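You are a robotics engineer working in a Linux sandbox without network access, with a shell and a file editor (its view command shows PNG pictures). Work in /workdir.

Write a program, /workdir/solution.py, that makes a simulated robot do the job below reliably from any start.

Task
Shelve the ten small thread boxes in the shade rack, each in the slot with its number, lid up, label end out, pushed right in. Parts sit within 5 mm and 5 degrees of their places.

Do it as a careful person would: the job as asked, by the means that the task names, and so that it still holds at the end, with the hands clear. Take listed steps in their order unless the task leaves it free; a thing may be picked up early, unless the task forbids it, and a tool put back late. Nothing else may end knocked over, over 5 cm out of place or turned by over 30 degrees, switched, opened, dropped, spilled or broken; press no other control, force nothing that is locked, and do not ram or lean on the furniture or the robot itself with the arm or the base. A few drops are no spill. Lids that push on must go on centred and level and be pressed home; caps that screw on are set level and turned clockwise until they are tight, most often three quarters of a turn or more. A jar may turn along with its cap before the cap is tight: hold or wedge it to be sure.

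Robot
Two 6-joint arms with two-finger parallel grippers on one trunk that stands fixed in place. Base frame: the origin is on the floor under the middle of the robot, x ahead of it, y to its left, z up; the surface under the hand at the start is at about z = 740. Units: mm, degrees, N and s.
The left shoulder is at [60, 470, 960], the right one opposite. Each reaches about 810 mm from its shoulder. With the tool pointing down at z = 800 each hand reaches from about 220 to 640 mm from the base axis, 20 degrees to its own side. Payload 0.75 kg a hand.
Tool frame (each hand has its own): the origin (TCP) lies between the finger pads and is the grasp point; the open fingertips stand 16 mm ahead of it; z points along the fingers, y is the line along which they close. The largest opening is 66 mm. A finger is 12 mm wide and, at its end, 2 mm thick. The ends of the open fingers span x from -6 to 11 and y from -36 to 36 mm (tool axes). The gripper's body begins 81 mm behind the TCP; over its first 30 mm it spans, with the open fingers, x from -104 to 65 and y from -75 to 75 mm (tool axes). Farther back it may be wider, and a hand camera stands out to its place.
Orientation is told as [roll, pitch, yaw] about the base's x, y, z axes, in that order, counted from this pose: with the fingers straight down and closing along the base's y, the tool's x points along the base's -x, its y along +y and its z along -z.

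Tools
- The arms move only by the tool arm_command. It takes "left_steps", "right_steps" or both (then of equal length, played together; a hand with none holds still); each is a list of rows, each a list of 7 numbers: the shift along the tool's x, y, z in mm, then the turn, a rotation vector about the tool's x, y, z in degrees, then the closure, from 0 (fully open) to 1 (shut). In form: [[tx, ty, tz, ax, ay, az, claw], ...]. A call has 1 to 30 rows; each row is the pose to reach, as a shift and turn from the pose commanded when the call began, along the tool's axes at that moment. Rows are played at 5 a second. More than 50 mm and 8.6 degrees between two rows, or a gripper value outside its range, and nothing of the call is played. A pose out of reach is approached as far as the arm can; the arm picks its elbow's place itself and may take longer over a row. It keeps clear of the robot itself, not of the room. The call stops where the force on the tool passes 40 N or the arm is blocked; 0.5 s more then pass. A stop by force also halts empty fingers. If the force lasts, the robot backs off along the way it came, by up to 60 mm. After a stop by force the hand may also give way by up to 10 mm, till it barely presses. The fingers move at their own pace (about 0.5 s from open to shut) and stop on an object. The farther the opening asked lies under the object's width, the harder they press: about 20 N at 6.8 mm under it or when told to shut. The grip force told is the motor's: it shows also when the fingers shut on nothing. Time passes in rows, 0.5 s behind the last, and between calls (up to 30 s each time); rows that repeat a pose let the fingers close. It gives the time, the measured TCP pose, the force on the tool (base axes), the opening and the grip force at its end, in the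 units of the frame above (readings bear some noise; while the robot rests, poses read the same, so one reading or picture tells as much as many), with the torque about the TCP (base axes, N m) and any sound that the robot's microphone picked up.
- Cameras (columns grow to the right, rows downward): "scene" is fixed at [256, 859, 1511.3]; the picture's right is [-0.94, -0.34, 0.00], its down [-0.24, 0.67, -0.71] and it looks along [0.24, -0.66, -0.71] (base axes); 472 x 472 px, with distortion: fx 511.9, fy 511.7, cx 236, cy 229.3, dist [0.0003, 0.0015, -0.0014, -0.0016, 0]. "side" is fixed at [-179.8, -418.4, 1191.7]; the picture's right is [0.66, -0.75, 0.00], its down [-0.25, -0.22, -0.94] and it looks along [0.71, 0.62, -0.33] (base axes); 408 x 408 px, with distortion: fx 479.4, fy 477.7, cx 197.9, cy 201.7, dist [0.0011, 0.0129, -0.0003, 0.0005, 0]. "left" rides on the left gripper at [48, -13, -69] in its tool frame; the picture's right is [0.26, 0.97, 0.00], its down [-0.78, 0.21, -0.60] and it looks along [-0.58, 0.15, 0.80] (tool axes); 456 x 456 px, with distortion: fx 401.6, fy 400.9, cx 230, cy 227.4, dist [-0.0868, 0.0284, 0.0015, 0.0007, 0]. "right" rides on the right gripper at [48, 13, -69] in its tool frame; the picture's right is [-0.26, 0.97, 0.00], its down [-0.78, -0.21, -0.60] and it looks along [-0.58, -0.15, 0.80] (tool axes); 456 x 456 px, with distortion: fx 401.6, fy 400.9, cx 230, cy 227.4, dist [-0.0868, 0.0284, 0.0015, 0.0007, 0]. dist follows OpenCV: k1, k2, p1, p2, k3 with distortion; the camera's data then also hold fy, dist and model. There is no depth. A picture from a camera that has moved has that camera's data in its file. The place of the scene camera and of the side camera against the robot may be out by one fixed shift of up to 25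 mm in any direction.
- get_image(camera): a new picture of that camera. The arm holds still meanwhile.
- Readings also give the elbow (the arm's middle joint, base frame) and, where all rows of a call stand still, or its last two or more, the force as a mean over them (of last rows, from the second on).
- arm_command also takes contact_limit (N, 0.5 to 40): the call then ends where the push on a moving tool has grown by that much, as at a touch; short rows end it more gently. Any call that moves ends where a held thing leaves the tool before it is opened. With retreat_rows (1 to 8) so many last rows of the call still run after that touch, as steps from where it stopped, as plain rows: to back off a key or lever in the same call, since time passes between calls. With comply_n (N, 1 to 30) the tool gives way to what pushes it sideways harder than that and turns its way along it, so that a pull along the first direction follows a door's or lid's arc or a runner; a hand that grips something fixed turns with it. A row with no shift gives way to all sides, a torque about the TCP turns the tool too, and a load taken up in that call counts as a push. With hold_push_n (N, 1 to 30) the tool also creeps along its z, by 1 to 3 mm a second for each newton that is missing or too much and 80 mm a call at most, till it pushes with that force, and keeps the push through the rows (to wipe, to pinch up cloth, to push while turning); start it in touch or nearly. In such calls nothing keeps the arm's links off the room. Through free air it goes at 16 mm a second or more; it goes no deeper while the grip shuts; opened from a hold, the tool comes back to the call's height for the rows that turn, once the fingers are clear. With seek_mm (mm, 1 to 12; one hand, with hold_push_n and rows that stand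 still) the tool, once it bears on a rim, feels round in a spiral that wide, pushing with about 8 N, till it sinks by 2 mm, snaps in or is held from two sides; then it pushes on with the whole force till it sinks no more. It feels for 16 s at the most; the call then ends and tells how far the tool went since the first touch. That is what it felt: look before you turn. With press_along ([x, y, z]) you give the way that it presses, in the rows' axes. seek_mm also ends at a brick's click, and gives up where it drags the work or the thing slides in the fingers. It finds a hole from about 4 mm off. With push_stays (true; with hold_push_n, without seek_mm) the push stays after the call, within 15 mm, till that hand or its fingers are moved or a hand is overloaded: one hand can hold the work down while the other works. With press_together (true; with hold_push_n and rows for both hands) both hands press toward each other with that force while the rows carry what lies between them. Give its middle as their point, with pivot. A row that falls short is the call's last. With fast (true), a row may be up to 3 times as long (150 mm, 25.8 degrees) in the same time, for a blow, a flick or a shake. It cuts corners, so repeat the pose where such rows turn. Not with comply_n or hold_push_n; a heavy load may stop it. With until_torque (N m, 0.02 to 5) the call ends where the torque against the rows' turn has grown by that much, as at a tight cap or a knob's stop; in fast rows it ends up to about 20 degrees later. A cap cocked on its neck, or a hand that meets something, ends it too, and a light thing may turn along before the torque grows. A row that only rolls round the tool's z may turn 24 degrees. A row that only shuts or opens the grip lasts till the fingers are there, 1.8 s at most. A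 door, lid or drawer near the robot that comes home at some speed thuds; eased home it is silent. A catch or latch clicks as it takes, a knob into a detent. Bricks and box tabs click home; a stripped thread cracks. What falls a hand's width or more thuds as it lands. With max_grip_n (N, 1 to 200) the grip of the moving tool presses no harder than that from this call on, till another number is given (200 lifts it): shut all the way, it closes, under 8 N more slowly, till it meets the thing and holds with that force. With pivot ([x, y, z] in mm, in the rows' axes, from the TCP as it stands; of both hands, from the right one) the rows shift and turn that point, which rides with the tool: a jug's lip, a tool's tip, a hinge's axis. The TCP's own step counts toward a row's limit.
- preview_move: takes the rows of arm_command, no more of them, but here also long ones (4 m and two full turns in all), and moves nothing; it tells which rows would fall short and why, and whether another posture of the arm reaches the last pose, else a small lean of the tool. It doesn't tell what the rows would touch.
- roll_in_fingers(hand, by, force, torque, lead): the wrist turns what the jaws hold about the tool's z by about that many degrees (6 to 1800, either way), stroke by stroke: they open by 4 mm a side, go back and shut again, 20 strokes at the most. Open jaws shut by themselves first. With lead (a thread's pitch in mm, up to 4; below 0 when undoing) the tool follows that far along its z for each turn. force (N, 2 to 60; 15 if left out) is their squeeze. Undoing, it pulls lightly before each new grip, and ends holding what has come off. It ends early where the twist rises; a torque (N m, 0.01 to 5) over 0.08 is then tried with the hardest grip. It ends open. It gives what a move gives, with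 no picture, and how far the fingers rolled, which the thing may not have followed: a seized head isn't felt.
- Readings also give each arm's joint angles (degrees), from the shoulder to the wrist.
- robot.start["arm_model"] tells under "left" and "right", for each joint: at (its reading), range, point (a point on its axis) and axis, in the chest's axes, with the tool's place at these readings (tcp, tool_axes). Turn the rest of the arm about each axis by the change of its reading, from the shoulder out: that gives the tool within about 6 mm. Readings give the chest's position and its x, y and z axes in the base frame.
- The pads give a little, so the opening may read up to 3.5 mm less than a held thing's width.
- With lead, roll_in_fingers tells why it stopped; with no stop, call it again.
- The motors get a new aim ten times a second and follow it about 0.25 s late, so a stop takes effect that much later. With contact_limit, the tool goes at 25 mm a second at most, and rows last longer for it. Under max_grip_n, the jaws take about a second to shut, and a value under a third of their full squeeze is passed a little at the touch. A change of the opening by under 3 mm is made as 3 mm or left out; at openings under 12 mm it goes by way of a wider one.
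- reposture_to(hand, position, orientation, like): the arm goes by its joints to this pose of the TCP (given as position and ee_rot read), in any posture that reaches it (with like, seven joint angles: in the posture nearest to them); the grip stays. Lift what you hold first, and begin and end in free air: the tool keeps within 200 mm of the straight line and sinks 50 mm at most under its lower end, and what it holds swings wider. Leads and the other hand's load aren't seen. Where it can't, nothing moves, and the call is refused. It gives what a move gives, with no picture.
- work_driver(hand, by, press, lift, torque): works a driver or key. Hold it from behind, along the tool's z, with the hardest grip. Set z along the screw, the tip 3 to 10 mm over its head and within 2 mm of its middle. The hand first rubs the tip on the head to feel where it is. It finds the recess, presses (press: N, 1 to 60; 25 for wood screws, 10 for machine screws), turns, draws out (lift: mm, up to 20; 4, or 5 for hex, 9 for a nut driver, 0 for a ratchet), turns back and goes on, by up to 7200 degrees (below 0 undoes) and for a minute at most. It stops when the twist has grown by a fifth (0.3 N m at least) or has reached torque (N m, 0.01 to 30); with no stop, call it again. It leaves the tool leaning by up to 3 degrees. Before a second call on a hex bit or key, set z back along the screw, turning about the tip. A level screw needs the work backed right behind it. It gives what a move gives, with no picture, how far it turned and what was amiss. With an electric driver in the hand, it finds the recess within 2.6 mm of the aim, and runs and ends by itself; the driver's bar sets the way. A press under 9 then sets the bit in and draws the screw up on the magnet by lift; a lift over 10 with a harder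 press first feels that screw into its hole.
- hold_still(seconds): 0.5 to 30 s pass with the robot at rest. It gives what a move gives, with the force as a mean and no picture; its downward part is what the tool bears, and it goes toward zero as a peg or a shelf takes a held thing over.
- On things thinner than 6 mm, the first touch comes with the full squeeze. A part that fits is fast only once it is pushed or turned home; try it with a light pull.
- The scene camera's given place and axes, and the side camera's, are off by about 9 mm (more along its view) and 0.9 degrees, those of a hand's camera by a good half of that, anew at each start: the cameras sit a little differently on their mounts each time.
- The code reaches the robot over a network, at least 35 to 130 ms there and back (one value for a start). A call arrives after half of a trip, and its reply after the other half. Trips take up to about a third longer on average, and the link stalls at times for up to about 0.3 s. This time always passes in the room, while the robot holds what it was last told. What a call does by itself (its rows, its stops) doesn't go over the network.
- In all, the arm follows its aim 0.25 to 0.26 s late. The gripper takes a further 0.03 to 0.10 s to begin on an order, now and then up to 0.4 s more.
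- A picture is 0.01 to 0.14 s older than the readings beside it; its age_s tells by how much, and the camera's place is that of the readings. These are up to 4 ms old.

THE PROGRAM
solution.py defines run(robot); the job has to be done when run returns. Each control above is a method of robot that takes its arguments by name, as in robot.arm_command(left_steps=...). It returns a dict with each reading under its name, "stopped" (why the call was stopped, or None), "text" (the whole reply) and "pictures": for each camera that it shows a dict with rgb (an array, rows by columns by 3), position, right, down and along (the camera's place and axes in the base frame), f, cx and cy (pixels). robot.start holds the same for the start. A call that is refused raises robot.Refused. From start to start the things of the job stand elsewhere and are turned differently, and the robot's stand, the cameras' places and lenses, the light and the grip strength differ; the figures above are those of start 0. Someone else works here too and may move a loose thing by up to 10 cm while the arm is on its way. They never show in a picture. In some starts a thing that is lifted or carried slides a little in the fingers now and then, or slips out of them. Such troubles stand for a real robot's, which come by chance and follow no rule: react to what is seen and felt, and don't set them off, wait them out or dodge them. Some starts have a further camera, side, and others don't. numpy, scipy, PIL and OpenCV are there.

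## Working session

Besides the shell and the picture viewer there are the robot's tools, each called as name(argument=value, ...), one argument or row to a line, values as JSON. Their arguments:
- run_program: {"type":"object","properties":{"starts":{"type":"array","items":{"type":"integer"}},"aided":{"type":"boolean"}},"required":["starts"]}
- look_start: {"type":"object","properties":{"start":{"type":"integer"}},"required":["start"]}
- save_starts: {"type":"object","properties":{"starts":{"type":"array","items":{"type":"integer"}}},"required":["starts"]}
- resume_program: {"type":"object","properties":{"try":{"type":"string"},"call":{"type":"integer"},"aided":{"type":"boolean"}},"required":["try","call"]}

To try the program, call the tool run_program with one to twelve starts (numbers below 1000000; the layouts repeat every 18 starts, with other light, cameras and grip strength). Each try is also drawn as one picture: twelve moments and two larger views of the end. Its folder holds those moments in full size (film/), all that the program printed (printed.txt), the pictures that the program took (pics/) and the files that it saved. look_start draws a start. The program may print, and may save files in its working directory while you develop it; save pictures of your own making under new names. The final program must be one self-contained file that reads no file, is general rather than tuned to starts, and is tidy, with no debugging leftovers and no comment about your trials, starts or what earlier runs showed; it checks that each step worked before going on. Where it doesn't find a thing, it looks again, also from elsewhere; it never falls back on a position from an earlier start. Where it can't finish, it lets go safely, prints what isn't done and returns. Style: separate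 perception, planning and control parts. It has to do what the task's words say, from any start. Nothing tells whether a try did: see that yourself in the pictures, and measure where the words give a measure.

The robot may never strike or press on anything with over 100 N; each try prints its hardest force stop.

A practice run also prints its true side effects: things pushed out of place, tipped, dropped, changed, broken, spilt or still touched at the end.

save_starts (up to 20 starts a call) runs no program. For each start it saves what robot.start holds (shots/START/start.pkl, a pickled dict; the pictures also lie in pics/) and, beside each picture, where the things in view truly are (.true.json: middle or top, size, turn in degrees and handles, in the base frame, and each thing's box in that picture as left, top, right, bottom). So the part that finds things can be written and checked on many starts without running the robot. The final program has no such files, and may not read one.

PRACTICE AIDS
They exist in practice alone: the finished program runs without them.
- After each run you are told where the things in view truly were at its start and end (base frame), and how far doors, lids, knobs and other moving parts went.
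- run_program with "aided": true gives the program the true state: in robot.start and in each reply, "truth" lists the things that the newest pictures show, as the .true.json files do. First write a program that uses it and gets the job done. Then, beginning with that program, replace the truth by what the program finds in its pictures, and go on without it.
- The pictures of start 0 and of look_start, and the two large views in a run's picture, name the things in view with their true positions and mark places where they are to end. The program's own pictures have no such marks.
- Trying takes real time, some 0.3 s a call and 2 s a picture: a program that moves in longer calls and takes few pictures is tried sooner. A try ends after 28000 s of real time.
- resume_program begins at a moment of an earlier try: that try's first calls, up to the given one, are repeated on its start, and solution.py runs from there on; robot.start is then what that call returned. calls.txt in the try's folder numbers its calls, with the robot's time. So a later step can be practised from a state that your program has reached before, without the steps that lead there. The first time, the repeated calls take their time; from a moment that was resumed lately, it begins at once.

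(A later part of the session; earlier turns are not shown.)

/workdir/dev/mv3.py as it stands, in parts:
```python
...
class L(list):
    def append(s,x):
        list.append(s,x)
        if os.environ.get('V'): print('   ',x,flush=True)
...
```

run_program(
  starts=[84,85,86,87,88,89,90,91,92,93,94,95],
)

```text
start 84: the program ran to its end; ended at 876 s after 456 calls; force stops 0; side effects: none; picture: runs/022_start84/film.png
truly, at the start (base frame, mm): small thread box middle [390.0, -127.0, 767.0], turned -90.0 degrees; small thread box middle [452.0, 500.0, 767.0], turned -95.0 degrees; small thread box middle [550.0, -65.0, 767.0], turned -91.0 degrees; small thread box middle [383.0, 254.0, 767.0], turned -136.0 degrees; small thread box middle [429.0, 37.0, 767.0], turned -62.0 degrees; small thread box middle [525.0, 348.0, 767.0], turned 85.0 degrees; small thread box middle [583.0, -168.0, 767.0], turned 110.0 degrees; small thread box middle [390.0, 407.0, 767.0], turned -90.0 degrees; small thread box middle [395.0, -209.0, 767.0], turned 91.0 degrees; small thread box middle [566.0, 478.0, 767.0], turned 170.0 degrees; shade rack middle [584.0, 140.0, 821.0], turned -90.0 degrees; shade rack board middle [585.0, 140.0, 743.0], turned -90.0 degrees
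truly, at the end (base frame, mm): small thread box middle [595.0, 252.0, 867.0], turned -90.0 degrees; small thread box middle [595.0, 197.0, 867.0], turned -90.0 degrees; small thread box middle [595.0, 141.0, 867.0], turned -90.0 degrees; small thread box middle [594.0, 84.0, 867.0], turned -90.0 degrees; small thread box middle [595.0, 27.0, 867.0], turned -90.0 degrees; small thread box middle [595.0, 252.0, 801.0], turned -90.0 degrees; small thread box middle [595.0, 195.0, 801.0], turned -90.0 degrees; small thread box middle [595.0, 140.0, 801.0], turned -90.0 degrees; small thread box middle [595.0, 83.0, 801.0], turned -90.0 degrees; small thread box middle [595.0, 29.0, 801.0], turned -90.0 degrees; orange banded cone middle [365.0, 577.0, 787.0], turned 70.0 degrees; purple banded cone middle [443.0, 577.0, 787.0], turned -150.0 degrees; pink banded cone middle [365.0, 655.0, 787.0], turned 0.0 degrees; teal banded cone middle [443.0, 655.0, 787.0], turned 140.0 degrees; knurled nut middle [555.0, -600.0, 825.0], turned -90.0 degrees; new drive wheel middle [535.0, -480.0, 768.0], turned 0.0 degrees
Trying again: the box slipped out.
Trying again: things are not where they were.

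start 85: the program ran to its end; ended at 701 s after 380 calls; force stops 0; side effects: none; picture: runs/022_start85/film.png
truly, at the start (base frame, mm): small thread box middle [390.0, -27.0, 767.0], turned -90.0 degrees; small thread box middle [395.0, 589.0, 767.0], turned -89.0 degrees; small thread box middle [550.0, 35.0, 767.0], turned -91.0 degrees; small thread box middle [331.0, 363.0, 767.0], turned -5.0 degrees; small thread box middle [428.0, 86.0, 767.0], turned -156.0 degrees; small thread box middle [550.0, 445.0, 767.0], turned 89.0 degrees; small thread box middle [550.0, -50.0, 767.0], turned -89.0 degrees; small thread box middle [390.0, 507.0, 767.0], turned -90.0 degrees; small thread box middle [395.0, -109.0, 767.0], turned 91.0 degrees; small thread box middle [559.0, 565.0, 767.0], turned 170.0 degrees; new drive wheel middle [535.0, -380.0, 768.0], turned 0.0 degrees; peg block middle [535.0, -380.0, 753.0], turned -90.0 degrees; shade rack middle [584.0, 240.0, 821.0], turned -90.0 degrees
truly, at the end (base frame, mm): small thread box middle [595.0, 352.0, 867.0], turned -90.0 degrees; small thread box middle [595.0, 297.0, 867.0], turned -90.0 degrees; small thread box middle [595.0, 240.0, 867.0], turned -90.0 degrees; small thread box middle [595.0, 185.0, 867.0], turned -90.0 degrees; small thread box middle [595.0, 129.0, 867.0], turned -90.0 degrees; small thread box middle [595.0, 353.0, 801.0], turned -90.0 degrees; small thread box middle [595.0, 296.0, 801.0], turned -90.0 degrees; small thread box middle [595.0, 239.0, 801.0], turned -90.0 degrees; small thread box middle [595.0, 184.0, 801.0], turned -90.0 degrees; small thread box middle [595.0, 128.0, 801.0], turned -90.0 degrees; knurled nut middle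 [555.0, -500.0, 825.0], turned -90.0 degrees; orange banded cone middle [365.0, 677.0, 787.0], turned 70.0 degrees; cracked drive wheel middle [555.0, -500.0, 809.0], turned 0.0 degrees; purple banded cone middle [443.0, 677.0, 787.0], turned -150.0 degrees; new drive wheel middle [535.0, -380.0, 768.0], turned 0.0 degrees; bobbin winder middle [555.0, -550.0, 790.0], turned -90.0 degrees
Trying again: things are not where they were.

start 86: the program ran to its end; ended at 807 s after 397 calls; force stops 0; side effects: none; picture: runs/022_start86/film.png
truly, at the start (base frame, mm): small thread box middle [390.0, -77.0, 767.0], turned -90.0 degrees; small thread box middle [395.0, 539.0, 767.0], turned -89.0 degrees; small thread box middle [581.0, -12.0, 767.0], turned 90.0 degrees; small thread box middle [373.0, 270.0, 767.0], turned 59.0 degrees; small thread box middle [365.0, 111.0, 767.0], turned 7.0 degrees; small thread box middle [550.0, 395.0, 767.0], turned 89.0 degrees; small thread box middle [550.0, -100.0, 767.0], turned -89.0 degrees; small thread box middle [390.0, 457.0, 767.0], turned -90.0 degrees; small thread box middle [355.0, -170.0, 767.0], turned 77.0 degrees; small thread box middle [550.0, 480.0, 767.0], turned -89.0 degrees; shade rack middle [584.0, 190.0, 821.0], turned -90.0 degrees; shade rack board middle [585.0, 190.0, 743.0], turned -90.0 degrees
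truly, at the end (base frame, mm): small thread box middle [595.0, 303.0, 867.0], turned -90.0 degrees; small thread box middle [595.0, 247.0, 867.0], turned -90.0 degrees; small thread box middle [595.0, 190.0, 867.0], turned -90.0 degrees; small thread box middle [595.0, 135.0, 867.0], turned -90.0 degrees; small thread box middle [595.0, 77.0, 867.0], turned -90.0 degrees; small thread box middle [595.0, 303.0, 801.0], turned -90.0 degrees; small thread box middle [595.0, 247.0, 801.0], turned -90.0 degrees; small thread box middle [595.0, 190.0, 801.0], turned -90.0 degrees; small thread box middle [595.0, 133.0, 801.0], turned -90.0 degrees; small thread box middle [595.0, 77.0, 801.0], turned -90.0 degrees; orange banded cone middle [365.0, 627.0, 787.0], turned 70.0 degrees; purple banded cone middle [443.0, 627.0, 787.0], turned -150.0 degrees; knurled nut middle [555.0, -550.0, 825.0], turned -90.0 degrees; cracked drive wheel middle [555.0, -550.0, 809.0], turned 0.0 degrees; pink banded cone middle [365.0, 705.0, 787.0], turned 0.0 degrees; new drive wheel middle [535.0, -430.0, 768.0], turned 0.0 degrees

start 87: the program ran to its end; ended at 820 s after 444 calls; force stops 0; side effects: none; picture: runs/022_start87/film.png
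truly, at the start (base frame, mm): small thread box middle [340.0, -27.0, 767.0], turned -90.0 degrees; small thread box middle [345.0, 589.0, 767.0], turned -89.0 degrees; small thread box middle [500.0, 35.0, 767.0], turned -91.0 degrees; small thread box middle [340.0, 425.0, 767.0], turned -91.0 degrees; small thread box middle [336.0, 110.0, 767.0], turned 97.0 degrees; small thread box middle [500.0, 445.0, 767.0], turned 89.0 degrees; small thread box middle [500.0, -50.0, 767.0], turned -89.0 degrees; small thread box middle [340.0, 507.0, 767.0], turned -90.0 degrees; small thread box middle [345.0, -109.0, 767.0], turned 91.0 degrees; small thread box middle [500.0, 530.0, 767.0], turned -89.0 degrees; shade rack middle [534.0, 240.0, 821.0], turned -90.0 degrees; shade rack board middle [535.0, 240.0, 743.0], turned -90.0 degrees
truly, at the end (base frame, mm): small thread box middle [545.0, 353.0, 867.0], turned -90.0 degrees; small thread box middle [545.0, 295.0, 867.0], turned -90.0 degrees; small thread box middle [545.0, 239.0, 867.0], turned -90.0 degrees; small thread box middle [545.0, 185.0, 867.0], turned -90.0 degrees; small thread box middle [545.0, 128.0, 867.0], turned -90.0 degrees; small thread box middle [545.0, 352.0, 801.0], turned -90.0 degrees; small thread box middle [545.0, 295.0, 801.0], turned -90.0 degrees; small thread box middle [545.0, 240.0, 801.0], turned -90.0 degrees; small thread box middle [545.0, 185.0, 801.0], turned -90.0 degrees; small thread box middle [545.0, 129.0, 801.0], turned -90.0 degrees; knurled nut middle [505.0, -500.0, 825.0], turned -90.0 degrees; cracked drive wheel middle [505.0, -500.0, 809.0], turned 0.0 degrees; orange banded cone middle [315.0, 677.0, 787.0], turned 70.0 degrees; purple banded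 cone middle [393.0, 677.0, 787.0], turned -150.0 degrees; new drive wheel middle [485.0, -380.0, 768.0], turned 0.0 degrees; bobbin winder middle [505.0, -550.0, 790.0], turned -90.0 degrees
Trying again: the box slid in the fingers.
Trying again: the box slipped out.
Trying again: the box slid in the fingers.
Trying again: the box slipped out.

start 88: the program ran to its end; ended at 796 s after 429 calls; force stops 0; side effects: none; picture: runs/022_start88/film.png
truly, at the start (base frame, mm): small thread box middle [340.0, -27.0, 767.0], turned -90.0 degrees; small thread box middle [345.0, 589.0, 767.0], turned -89.0 degrees; small thread box middle [500.0, 35.0, 767.0], turned -91.0 degrees; small thread box middle [368.0, 363.0, 767.0], turned -95.0 degrees; small thread box middle [364.0, 115.0, 767.0], turned 173.0 degrees; small thread box middle [500.0, 445.0, 767.0], turned 89.0 degrees; small thread box middle [492.0, -90.0, 767.0], turned 136.0 degrees; small thread box middle [261.0, 470.0, 767.0], turned -1.0 degrees; small thread box middle [345.0, -109.0, 767.0], turned 91.0 degrees; small thread box middle [500.0, 530.0, 767.0], turned -89.0 degrees; shade rack middle [534.0, 240.0, 821.0], turned -90.0 degrees; new drive wheel middle [485.0, -380.0, 768.0], turned 0.0 degrees; peg block middle [485.0, -380.0, 753.0], turned -90.0 degrees; shade rack board middle [535.0, 240.0, 743.0], turned -90.0 degrees
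truly, at the end (base frame, mm): small thread box middle [545.0, 352.0, 867.0], turned -90.0 degrees; small thread box middle [545.0, 296.0, 867.0], turned -90.0 degrees; small thread box middle [545.0, 238.0, 867.0], turned -90.0 degrees; small thread box middle [545.0, 184.0, 867.0], turned -90.0 degrees; small thread box middle [545.0, 129.0, 867.0], turned -90.0 degrees; small thread box middle [545.0, 353.0, 801.0], turned -90.0 degrees; small thread box middle [545.0, 295.0, 801.0], turned -90.0 degrees; small thread box middle [545.0, 240.0, 801.0], turned -90.0 degrees; small thread box middle [545.0, 183.0, 801.0], turned -90.0 degrees; small thread box middle [545.0, 129.0, 801.0], turned -90.0 degrees; knurled nut middle [505.0, -500.0, 825.0], turned -90.0 degrees; cracked drive wheel middle [505.0, -500.0, 809.0], turned 0.0 degrees; orange banded cone middle [315.0, 677.0, 787.0], turned 70.0 degrees; purple banded cone middle [393.0, 677.0, 787.0], turned -150.0 degrees; new drive wheel middle [485.0, -380.0, 768.0], turned 0.0 degrees; bobbin winder middle [505.0, -550.0, 790.0], turned -90.0 degrees
Trying again: the box slid in the fingers.
Trying again: the box slipped out.

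start 89: the program ran to its end; ended at 799 s after 402 calls; force stops 0; side effects: none; picture: runs/022_start89/film.png
truly, at the start (base frame, mm): small thread box middle [390.0, -77.0, 767.0], turned -90.0 degrees; small thread box middle [395.0, 539.0, 767.0], turned -89.0 degrees; small thread box middle [550.0, -15.0, 767.0], turned -91.0 degrees; small thread box middle [429.0, 288.0, 767.0], turned 21.0 degrees; small thread box middle [396.0, 85.0, 767.0], turned 103.0 degrees; small thread box middle [550.0, 395.0, 767.0], turned 89.0 degrees; small thread box middle [550.0, -100.0, 767.0], turned -89.0 degrees; small thread box middle [389.0, 434.0, 767.0], turned 145.0 degrees; small thread box middle [350.0, -155.0, 767.0], turned -100.0 degrees; small thread box middle [551.0, 500.0, 767.0], turned 153.0 degrees; shade rack middle [584.0, 190.0, 821.0], turned -90.0 degrees; shade rack board middle [585.0, 190.0, 743.0], turned -90.0 degrees; new drive wheel middle [535.0, -430.0, 768.0], turned 0.0 degrees
truly, at the end (base frame, mm): small thread box middle [595.0, 302.0, 867.0], turned -90.0 degrees; small thread box middle [595.0, 247.0, 867.0], turned -90.0 degrees; small thread box middle [595.0, 191.0, 867.0], turned -90.0 degrees; small thread box middle [595.0, 134.0, 867.0], turned -90.0 degrees; small thread box middle [595.0, 77.0, 867.0], turned -90.0 degrees; small thread box middle [595.0, 302.0, 801.0], turned -90.0 degrees; small thread box middle [595.0, 246.0, 801.0], turned -90.0 degrees; small thread box middle [595.0, 190.0, 801.0], turned -90.0 degrees; small thread box middle [595.0, 133.0, 801.0], turned -90.0 degrees; small thread box middle [595.0, 79.0, 801.0], turned -90.0 degrees; orange banded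 cone middle [365.0, 627.0, 787.0], turned 70.0 degrees; purple banded cone middle [443.0, 627.0, 787.0], turned -150.0 degrees; knurled nut middle [555.0, -550.0, 825.0], turned -90.0 degrees; cracked drive wheel middle [555.0, -550.0, 809.0], turned 0.0 degrees; pink banded cone middle [365.0, 705.0, 787.0], turned 0.0 degrees; new drive wheel middle [535.0, -430.0, 768.0], turned 0.0 degrees
Trying again: the box cannot be shelved as it is held.

start 90: the program ran to its end; ended at 720 s after 384 calls; force stops 0; side effects: none; picture: runs/022_start90/film.png
truly, at the start (base frame, mm): small thread box middle [346.0, -81.0, 767.0], turned -97.0 degrees; small thread box middle [395.0, 539.0, 767.0], turned -89.0 degrees; small thread box middle [550.0, -15.0, 767.0], turned -91.0 degrees; small thread box middle [371.0, 300.0, 767.0], turned -155.0 degrees; small thread box middle [370.0, 69.0, 767.0], turned 14.0 degrees; small thread box middle [550.0, 395.0, 767.0], turned 89.0 degrees; small thread box middle [569.0, -120.0, 767.0], turned -131.0 degrees; small thread box middle [390.0, 457.0, 767.0], turned -90.0 degrees; small thread box middle [395.0, -159.0, 767.0], turned 91.0 degrees; small thread box middle [519.0, 514.0, 767.0], turned -160.0 degrees; shade rack middle [584.0, 190.0, 821.0], turned -90.0 degrees; new drive wheel middle [535.0, -430.0, 768.0], turned 0.0 degrees
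truly, at the end (base frame, mm): small thread box middle [595.0, 303.0, 867.0], turned -90.0 degrees; small thread box middle [595.0, 246.0, 867.0], turned -90.0 degrees; small thread box middle [595.0, 191.0, 867.0], turned -90.0 degrees; small thread box middle [595.0, 133.0, 867.0], turned -90.0 degrees; small thread box middle [595.0, 79.0, 867.0], turned -90.0 degrees; small thread box middle [595.0, 303.0, 801.0], turned -90.0 degrees; small thread box middle [595.0, 245.0, 801.0], turned -90.0 degrees; small thread box middle [595.0, 191.0, 801.0], turned -90.0 degrees; small thread box middle [595.0, 135.0, 801.0], turned -90.0 degrees; small thread box middle [595.0, 77.0, 801.0], turned -90.0 degrees; orange banded cone middle [365.0, 627.0, 787.0], turned 70.0 degrees; purple banded cone middle [443.0, 627.0, 787.0], turned -150.0 degrees; knurled nut middle [555.0, -550.0, 825.0], turned -90.0 degrees; pink banded cone middle [365.0, 705.0, 787.0], turned 0.0 degrees; cracked drive wheel middle [555.0, -550.0, 809.0], turned 0.0 degrees; new drive wheel middle [535.0, -430.0, 768.0], turned 0.0 degrees

start 91: the program ran to its end; ended at 625 s after 342 calls; force stops 0; side effects: none; picture: runs/022_start91/film.png
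truly, at the start (base frame, mm): small thread box middle [390.0, 23.0, 767.0], turned -90.0 degrees; small thread box middle [454.0, 629.0, 767.0], turned -97.0 degrees; small thread box middle [550.0, 85.0, 767.0], turned -91.0 degrees; small thread box middle [338.0, 426.0, 767.0], turned 26.0 degrees; small thread box middle [332.0, 161.0, 767.0], turned -37.0 degrees; small thread box middle [565.0, 505.0, 767.0], turned -93.0 degrees; small thread box middle [550.0, 0.0, 767.0], turned -89.0 degrees; small thread box middle [390.0, 557.0, 767.0], turned -90.0 degrees; small thread box middle [395.0, -59.0, 767.0], turned 91.0 degrees; small thread box middle [561.0, 613.0, 767.0], turned -6.0 degrees; shade rack middle [584.0, 290.0, 821.0], turned -90.0 degrees
truly, at the end (base frame, mm): small thread box middle [595.0, 402.0, 867.0], turned -90.0 degrees; small thread box middle [595.0, 347.0, 867.0], turned -90.0 degrees; small thread box middle [595.0, 291.0, 867.0], turned -90.0 degrees; small thread box middle [595.0, 235.0, 867.0], turned -90.0 degrees; small thread box middle [595.0, 177.0, 867.0], turned -90.0 degrees; small thread box middle [595.0, 402.0, 801.0], turned -90.0 degrees; small thread box middle [595.0, 347.0, 801.0], turned -90.0 degrees; small thread box middle [595.0, 291.0, 801.0], turned -90.0 degrees; small thread box middle [595.0, 233.0, 801.0], turned -90.0 degrees; small thread box middle [595.0, 179.0, 801.0], turned -90.0 degrees; knurled nut middle [555.0, -450.0, 825.0], turned -90.0 degrees; cracked drive wheel middle [555.0, -450.0, 809.0], turned 0.0 degrees; orange banded cone middle [365.0, 727.0, 787.0], turned 70.0 degrees; bobbin winder middle [555.0, -500.0, 790.0], turned -90.0 degrees; purple banded cone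 middle [443.0, 727.0, 787.0], turned -150.0 degrees; new drive wheel middle [535.0, -330.0, 768.0], turned 0.0 degrees

start 92: the program ran to its end; ended at 738 s after 385 calls; force stops 0; side effects: none; picture: runs/022_start92/film.png
truly, at the start (base frame, mm): small thread box middle [390.0, -77.0, 767.0], turned -90.0 degrees; small thread box middle [343.0, 539.0, 767.0], turned -98.0 degrees; small thread box middle [550.0, -15.0, 767.0], turned -91.0 degrees; small thread box middle [340.0, 322.0, 767.0], turned -83.0 degrees; small thread box middle [341.0, 54.0, 767.0], turned -83.0 degrees; small thread box middle [550.0, 395.0, 767.0], turned 89.0 degrees; small thread box middle [529.0, -121.0, 767.0], turned -43.0 degrees; small thread box middle [359.0, 450.0, 767.0], turned 101.0 degrees; small thread box middle [413.0, -180.0, 767.0], turned -16.0 degrees; small thread box middle [550.0, 480.0, 767.0], turned -89.0 degrees; shade rack middle [584.0, 190.0, 821.0], turned -90.0 degrees; shade rack board middle [585.0, 190.0, 743.0], turned -90.0 degrees; new drive wheel middle [535.0, -430.0, 768.0], turned 0.0 degrees; peg block middle [535.0, -430.0, 753.0], turned -90.0 degrees
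truly, at the end (base frame, mm): small thread box middle [595.0, 303.0, 867.0], turned -90.0 degrees; small thread box middle [595.0, 246.0, 867.0], turned -90.0 degrees; small thread box middle [595.0, 191.0, 867.0], turned -90.0 degrees; small thread box middle [595.0, 134.0, 867.0], turned -90.0 degrees; small thread box middle [595.0, 79.0, 867.0], turned -90.0 degrees; small thread box middle [595.0, 301.0, 801.0], turned -90.0 degrees; small thread box middle [595.0, 246.0, 801.0], turned -90.0 degrees; small thread box middle [595.0, 190.0, 801.0], turned -90.0 degrees; small thread box middle [595.0, 135.0, 801.0], turned -90.0 degrees; small thread box middle [595.0, 78.0, 801.0], turned -90.0 degrees; orange banded cone middle [365.0, 627.0, 787.0], turned 70.0 degrees; purple banded cone middle [443.0, 627.0, 787.0], turned -150.0 degrees; knurled nut middle [555.0, -550.0, 825.0], turned -90.0 degrees; pink banded cone middle [365.0, 705.0, 787.0], turned 0.0 degrees; cracked drive wheel middle [555.0, -550.0, 809.0], turned 0.0 degrees; new drive wheel middle [535.0, -430.0, 768.0], turned 0.0 degrees
Trying again: things are not where they were.
Trying again: the box slid in the fingers.

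start 93: the program ran to its end; ended at 745 s after 388 calls; force stops 0; side effects: none; picture: runs/022_start93/film.png
truly, at the start (base frame, mm): small thread box middle [440.0, -27.0, 767.0], turned -90.0 degrees; small thread box middle [445.0, 589.0, 767.0], turned -89.0 degrees; small thread box middle [600.0, 35.0, 767.0], turned -91.0 degrees; small thread box middle [402.0, 350.0, 767.0], turned 175.0 degrees; small thread box middle [402.0, 110.0, 767.0], turned -65.0 degrees; small thread box middle [600.0, 445.0, 767.0], turned 89.0 degrees; small thread box middle [566.0, -71.0, 767.0], turned -159.0 degrees; small thread box middle [392.0, 485.0, 767.0], turned -115.0 degrees; small thread box middle [394.0, -120.0, 767.0], turned 78.0 degrees; small thread box middle [615.0, 533.0, 767.0], turned 84.0 degrees; shade rack middle [634.0, 240.0, 821.0], turned -90.0 degrees; shade rack board middle [635.0, 240.0, 743.0], turned -90.0 degrees
truly, at the end (base frame, mm): small thread box middle [645.0, 353.0, 867.0], turned -90.0 degrees; small thread box middle [645.0, 297.0, 867.0], turned -90.0 degrees; small thread box middle [645.0, 240.0, 867.0], turned -90.0 degrees; small thread box middle [645.0, 185.0, 867.0], turned -90.0 degrees; small thread box middle [645.0, 128.0, 867.0], turned -90.0 degrees; small thread box middle [645.0, 352.0, 801.0], turned -90.0 degrees; small thread box middle [645.0, 297.0, 801.0], turned -90.0 degrees; small thread box middle [645.0, 240.0, 801.0], turned -90.0 degrees; small thread box middle [645.0, 185.0, 801.0], turned -90.0 degrees; small thread box middle [645.0, 127.0, 801.0], turned -90.0 degrees; orange banded cone middle [415.0, 677.0, 787.0], turned 70.0 degrees; knurled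 nut middle [605.0, -500.0, 825.0], turned -90.0 degrees; purple banded cone middle [493.0, 677.0, 787.0], turned -150.0 degrees; cracked drive wheel middle [605.0, -500.0, 809.0], turned 0.0 degrees; pink banded cone middle [415.0, 755.0, 787.0], turned 0.0 degrees; new drive wheel middle [585.0, -380.0, 768.0], turned 0.0 degrees
Trying again: things are not where they were.

start 94: the program ran to its end; ended at 766 s after 390 calls; force stops 0; side effects: none; picture: runs/022_start94/film.png
truly, at the start (base frame, mm): small thread box middle [390.0, 23.0, 767.0], turned -90.0 degrees; small thread box middle [398.0, 652.0, 767.0], turned -88.0 degrees; small thread box middle [529.0, 69.0, 767.0], turned 177.0 degrees; small thread box middle [420.0, 392.0, 767.0], turned 37.0 degrees; small thread box middle [446.0, 197.0, 767.0], turned -14.0 degrees; small thread box middle [550.0, 495.0, 767.0], turned 89.0 degrees; small thread box middle [582.0, -40.0, 767.0], turned -98.0 degrees; small thread box middle [390.0, 557.0, 767.0], turned -90.0 degrees; small thread box middle [395.0, -59.0, 767.0], turned 91.0 degrees; small thread box middle [561.0, 633.0, 767.0], turned 122.0 degrees; shade rack middle [584.0, 290.0, 821.0], turned -90.0 degrees; shade rack board middle [585.0, 290.0, 743.0], turned -90.0 degrees; new drive wheel middle [535.0, -330.0, 768.0], turned 0.0 degrees; peg block middle [535.0, -330.0, 753.0], turned -90.0 degrees
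truly, at the end (base frame, mm): small thread box middle [595.0, 403.0, 867.0], turned -90.0 degrees; small thread box middle [595.0, 346.0, 867.0], turned -90.0 degrees; small thread box middle [595.0, 291.0, 867.0], turned -90.0 degrees; small thread box middle [595.0, 233.0, 867.0], turned -90.0 degrees; small thread box middle [595.0, 179.0, 867.0], turned -90.0 degrees; small thread box middle [595.0, 403.0, 801.0], turned -90.0 degrees; small thread box middle [595.0, 347.0, 801.0], turned -90.0 degrees; small thread box middle [595.0, 291.0, 801.0], turned -90.0 degrees; small thread box middle [595.0, 235.0, 801.0], turned -90.0 degrees; small thread box middle [595.0, 178.0, 801.0], turned -90.0 degrees; knurled nut middle [555.0, -450.0, 825.0], turned -90.0 degrees; cracked drive wheel middle [555.0, -450.0, 809.0], turned 0.0 degrees; orange banded cone middle [365.0, 727.0, 787.0], turned 70.0 degrees; bobbin winder middle [555.0, -500.0, 790.0], turned -90.0 degrees; new drive wheel middle [535.0, -330.0, 768.0], turned 0.0 degrees; purple banded cone middle [443.0, 727.0, 787.0], turned -150.0 degrees

start 95: the program ran to its end; ended at 811 s after 419 calls; force stops 0; side effects: none; picture: runs/022_start95/film.png
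truly, at the start (base frame, mm): small thread box middle [340.0, -27.0, 767.0], turned -90.0 degrees; small thread box middle [345.0, 589.0, 767.0], turned -89.0 degrees; small thread box middle [500.0, 35.0, 767.0], turned -91.0 degrees; small thread box middle [337.0, 388.0, 767.0], turned -100.0 degrees; small thread box middle [352.0, 97.0, 767.0], turned 32.0 degrees; small thread box middle [500.0, 445.0, 767.0], turned 89.0 degrees; small thread box middle [504.0, -93.0, 767.0], turned -35.0 degrees; small thread box middle [366.0, 506.0, 767.0], turned -86.0 degrees; small thread box middle [341.0, -122.0, 767.0], turned 58.0 degrees; small thread box middle [500.0, 530.0, 767.0], turned -89.0 degrees; shade rack middle [534.0, 240.0, 821.0], turned -90.0 degrees; shade rack board middle [535.0, 240.0, 743.0], turned -90.0 degrees; new drive wheel middle [485.0, -380.0, 768.0], turned 0.0 degrees; peg block middle [485.0, -380.0, 753.0], turned -90.0 degrees
truly, at the end (base frame, mm): small thread box middle [545.0, 353.0, 867.0], turned -90.0 degrees; small thread box middle [545.0, 297.0, 867.0], turned -90.0 degrees; small thread box middle [545.0, 241.0, 867.0], turned -90.0 degrees; small thread box middle [545.0, 183.0, 867.0], turned -90.0 degrees; small thread box middle [545.0, 129.0, 867.0], turned -90.0 degrees; small thread box middle [545.0, 352.0, 801.0], turned -90.0 degrees; small thread box middle [545.0, 296.0, 801.0], turned -90.0 degrees; small thread box middle [545.0, 240.0, 801.0], turned -90.0 degrees; small thread box middle [545.0, 185.0, 801.0], turned -90.0 degrees; small thread box middle [545.0, 128.0, 801.0], turned -90.0 degrees; knurled nut middle [505.0, -500.0, 825.0], turned -90.0 degrees; cracked drive wheel middle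 [505.0, -500.0, 809.0], turned 0.0 degrees; orange banded cone middle [315.0, 677.0, 787.0], turned 70.0 degrees; purple banded cone middle [393.0, 677.0, 787.0], turned -150.0 degrees; new drive wheel middle [485.0, -380.0, 768.0], turned 0.0 degrees; bobbin winder middle [505.0, -550.0, 790.0], turned -90.0 degrees
Trying again: the box slipped out.
Trying again: the box slipped out.
```

View /workdir/runs/022_start87/film.png

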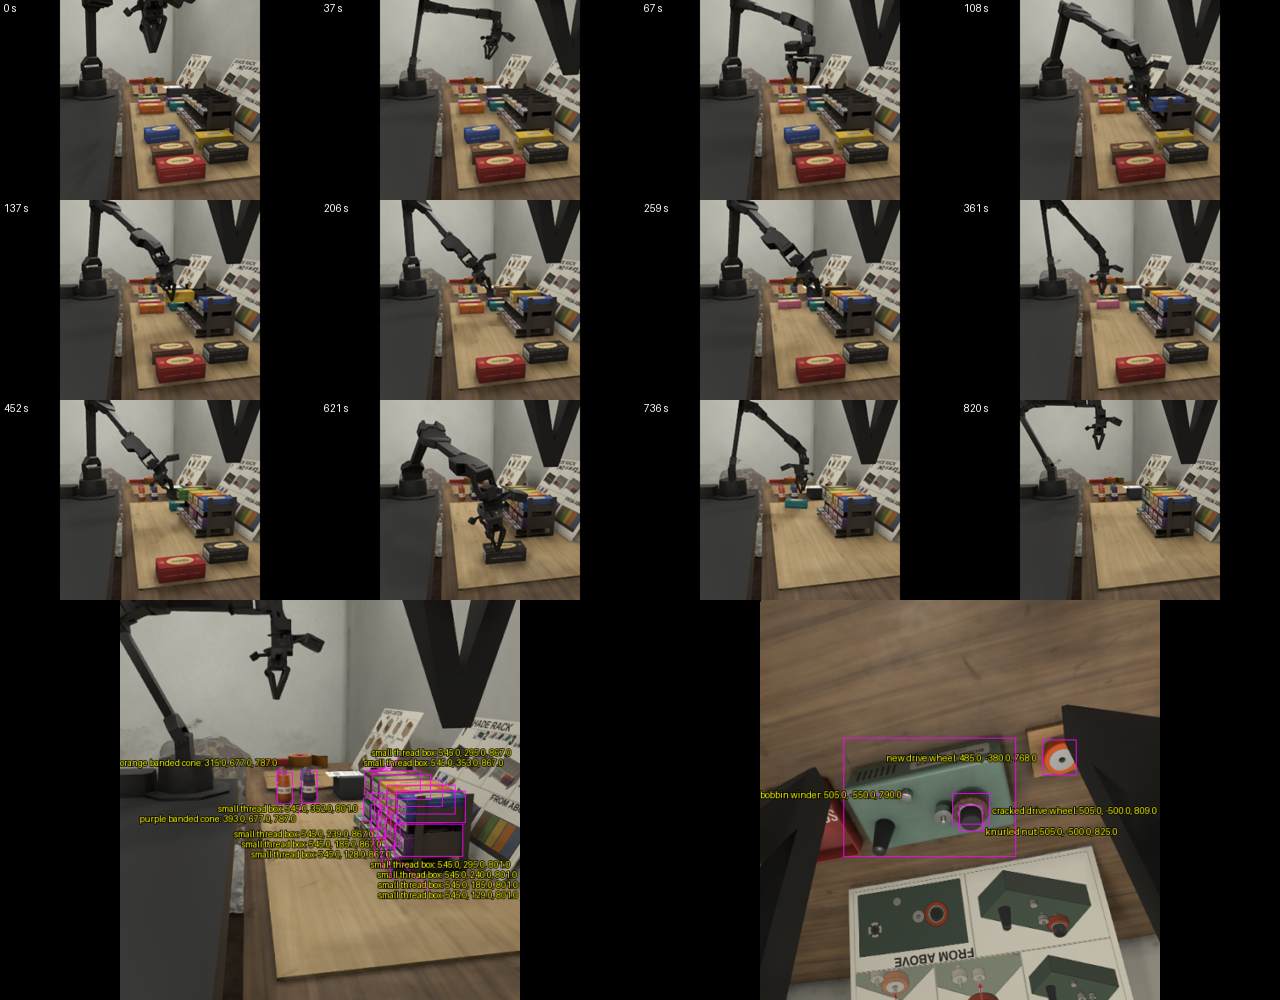

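View /workdir/runs/022_start95/film.png

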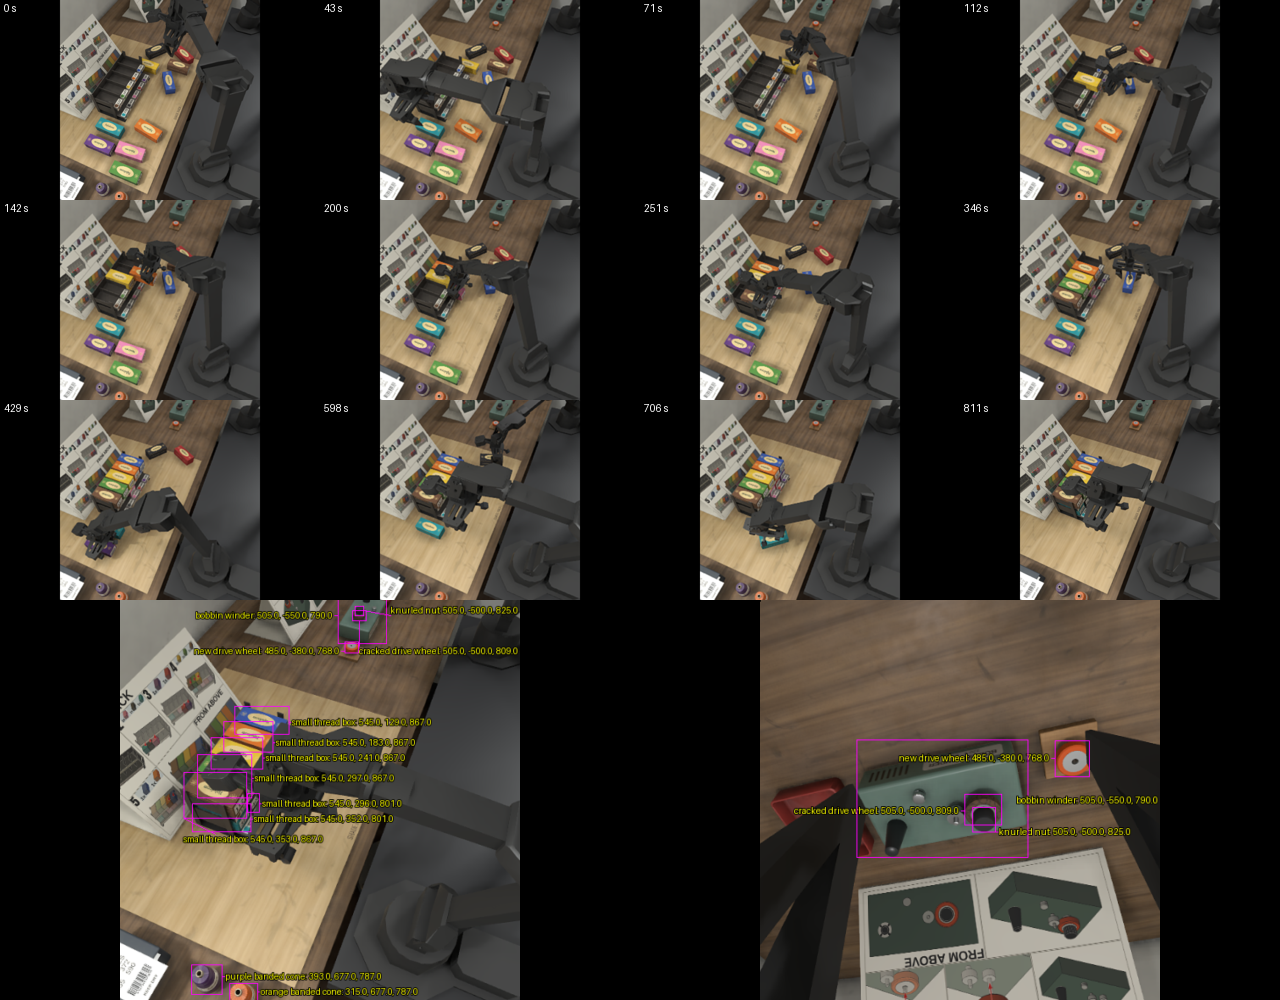

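```bash
cd /workdir; ls runs/022_start87 runs/022_start87/film; ls runs/022_start87/pics | tail -5; grep -n "#" solution.py | grep -v "====" | head -80; grep -n "print(" solution.py
```

```text
runs/022_start87:
calls.txt
film
film.png
pics
printed.txt
solution.py

runs/022_start87/film:
00_0s.png
01_37s.png
02_67s.png
03_108s.png
04_137s.png
05_206s.png
06_259s.png
07_361s.png
08_452s.png
09_621s.png
10_736s.png
11_820s.png
489_left.png
491_left.json
491_left.png
494_left.json
494_left.png
15:# Geometry
114:# Part models
119:# Box axes: origin in the middle, x from the label end to the nose, z through the lid.
125:# Rack axes: origin under the middle, x into the slots, y to the left, z up.
132:# Finger corners in tool axes, y counted outward from the inner face.
238:# The ways in which a fallen box may come to rest: flat, leaning on something, or on an end.
340:# Perception: pictures in, poses in the camera's axes out
344:BLOOM = 0.37  # pixels by which a bright area spreads over its edge
800:# World state: what the pictures so far say about the arms, the rack and the boxes
808:# An arm's error terms: joint offsets, sag under its own weight, shift of its base, twist of its flange,
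809:# and a twist that holds only near the present posture.
1195:# Planning: poses and paths from the world state; nothing here moves the robot
1231:# Grasps across the box, in its axes. Between the fingers of a slightly rolled tool, the box rolls along.
1321:    # ---- Looking
1336:    # ---- Grasping
1364:    # ---- Shelving
1432:    # ---- Choosing the next job
1531:    # ---- Freeing a box that cannot be grasped
1585:    # ---- Paths
1647:# Control: moving one arm against its friction and working its fingers
1800:# The task
1821:    # ---- Moving
1845:    # ---- Looking
1923:    # ---- Handling a box
2116:    # ---- The whole job
1854:            print(f"A viewpoint was not reached: {trouble}.")
1885:            print("The rack was not found.")
2012:                print(f"The box was not set down as planned: {trouble}.")
2164:                print(f"Trying again: {trouble}.")
2172:                print(f"The {arm.side} hand could not draw back: {trouble}.")
2174:            print(f"Not done: {('lower', 'upper')[tier]} shelf, slot {column + 1} from the left.")
```

```bash
cd /workdir; cat > /tmp/mont.py <<'E'
import glob, cv2, numpy as np
tiles=[]
for s in range(84,96):
    fs=sorted(glob.glob(f'runs/022_start{s}/pics/*.png'))
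    im=cv2.imread(fs[-1]); im=cv2.resize(im,(456,456))
    cv2.putText(im,f'{s} {fs[-1].split("/")[-1]}',(5,20),0,0.6,(0,255,255),2)
    tiles.append(im)
cv2.imwrite('/tmp/last12.png',np.vstack([np.hstack(tiles[i:i+4]) for i in (0,4,8)]))
E
python /tmp/mont.py; cmp solution.py runs/022_start95/solution.py && echo identical; for s in $(seq 84 95); do echo -n "$s: "; sort runs/022_start$s/printed.txt | uniq -c | tr '\n' ';'; echo; done
```

```text
identical
84:       1 Trying again: the box slipped out.;      1 Trying again: things are not where they were.;
85:       1 Trying again: things are not where they were.;
86: 
87:       2 Trying again: the box slid in the fingers.;      2 Trying again: the box slipped out.;
88:       1 Trying again: the box slid in the fingers.;      1 Trying again: the box slipped out.;
89:       1 Trying again: the box cannot be shelved as it is held.;
90: 
91: 
92:       1 Trying again: the box slid in the fingers.;      1 Trying again: things are not where they were.;
93:       1 Trying again: things are not where they were.;
94: 
95:       2 Trying again: the box slipped out.;
```

View /tmp/last12.png

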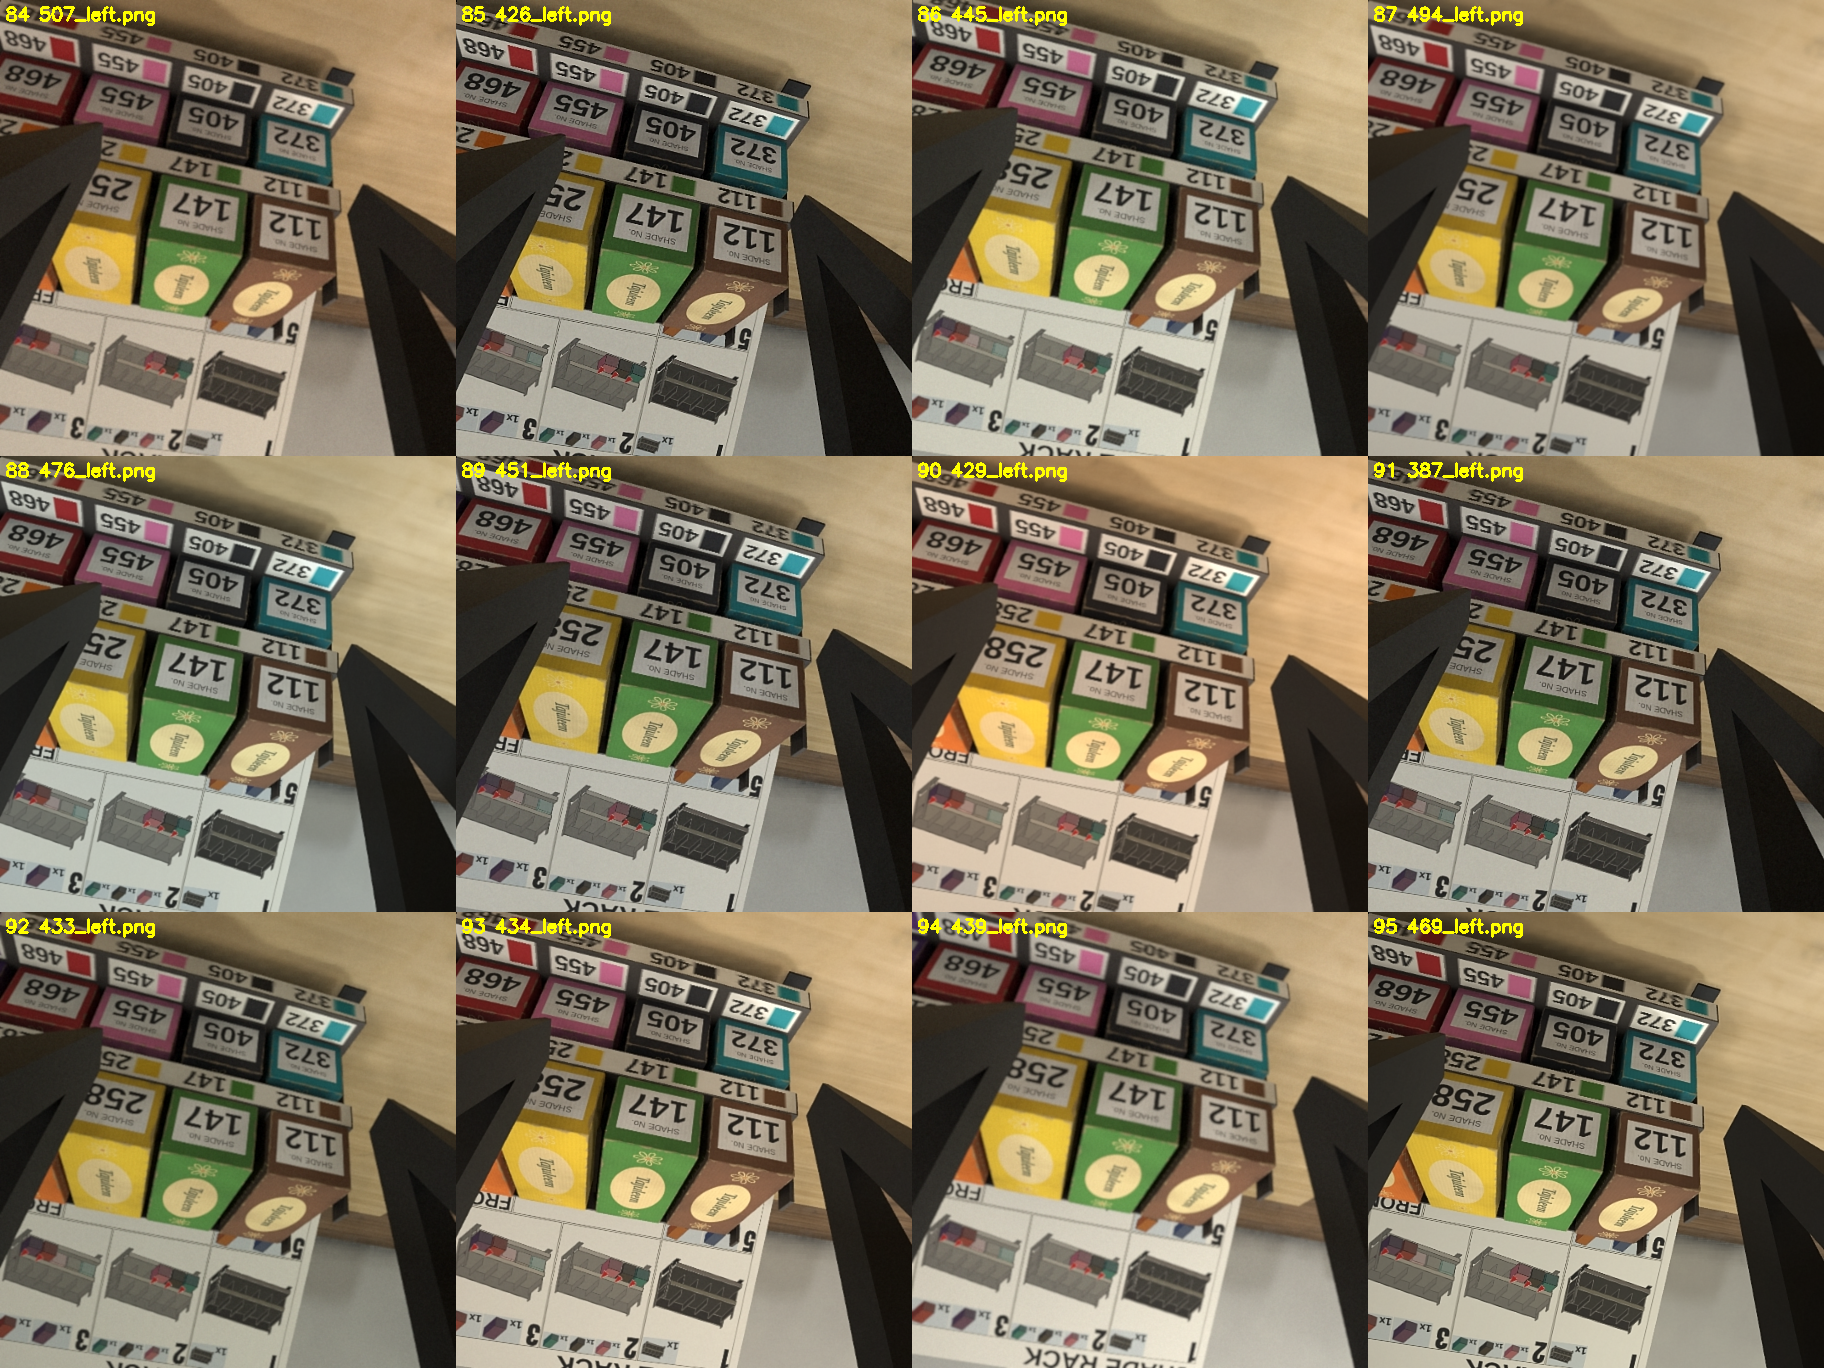

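```bash
cd /workdir; sed -i 's/fs\[-1\]/fs[-2]/g; s/last12/prev12/' /tmp/mont.py; python /tmp/mont.py; grep -n -i -E "swatch|shade" solution.py | head -20
```

```text
1:"""Shelves ten thread boxes in the shade rack.
683:def find_patches(view, camera, shade, blocks):
687:    misses = np.log(sample(view.rgb, view.pixels(points)) + 8) - shade
715:def find_tumbled_boxes(view, camera, shade, blocks):
719:    for spot, rest in itertools.product(find_patches(view, camera, shade, blocks), RESTS):
768:def swatch_tint(view, rack, slot, blocks=()):
793:    shade = sample(view.rgb[..., 0], view.pixels(apply(pose, points))).reshape(65, 35)
794:    ink = np.clip(0.93 - shade / (np.quantile(shade, 0.85, axis=1)[:, None] + 1), 0, None).ravel()
952:        self.swatches = {slot: [] for slot in SLOTS}
967:        return self.rack_sure and all(self.swatches.values())
1088:        for slot, tints in self.swatches.items():
1089:            colour = swatch_tint(view, fit.pose, slot, blocks) if len(tints) < 5 else None
1108:        """The slot whose swatch has the lid's colour, if one clearly has."""
1111:        misses = np.array([colour + np.log(CREAM) - np.median(self.swatches[slot], axis=0) for slot in SLOTS])
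1141:        shade = cream - np.log(CREAM) + np.median(self.swatches[slot], axis=0)
1143:        for fit in find_tumbled_boxes(view, camera, shade, blocks):
1867:        """Looks from one place after another till the rack and its swatches are known."""
```

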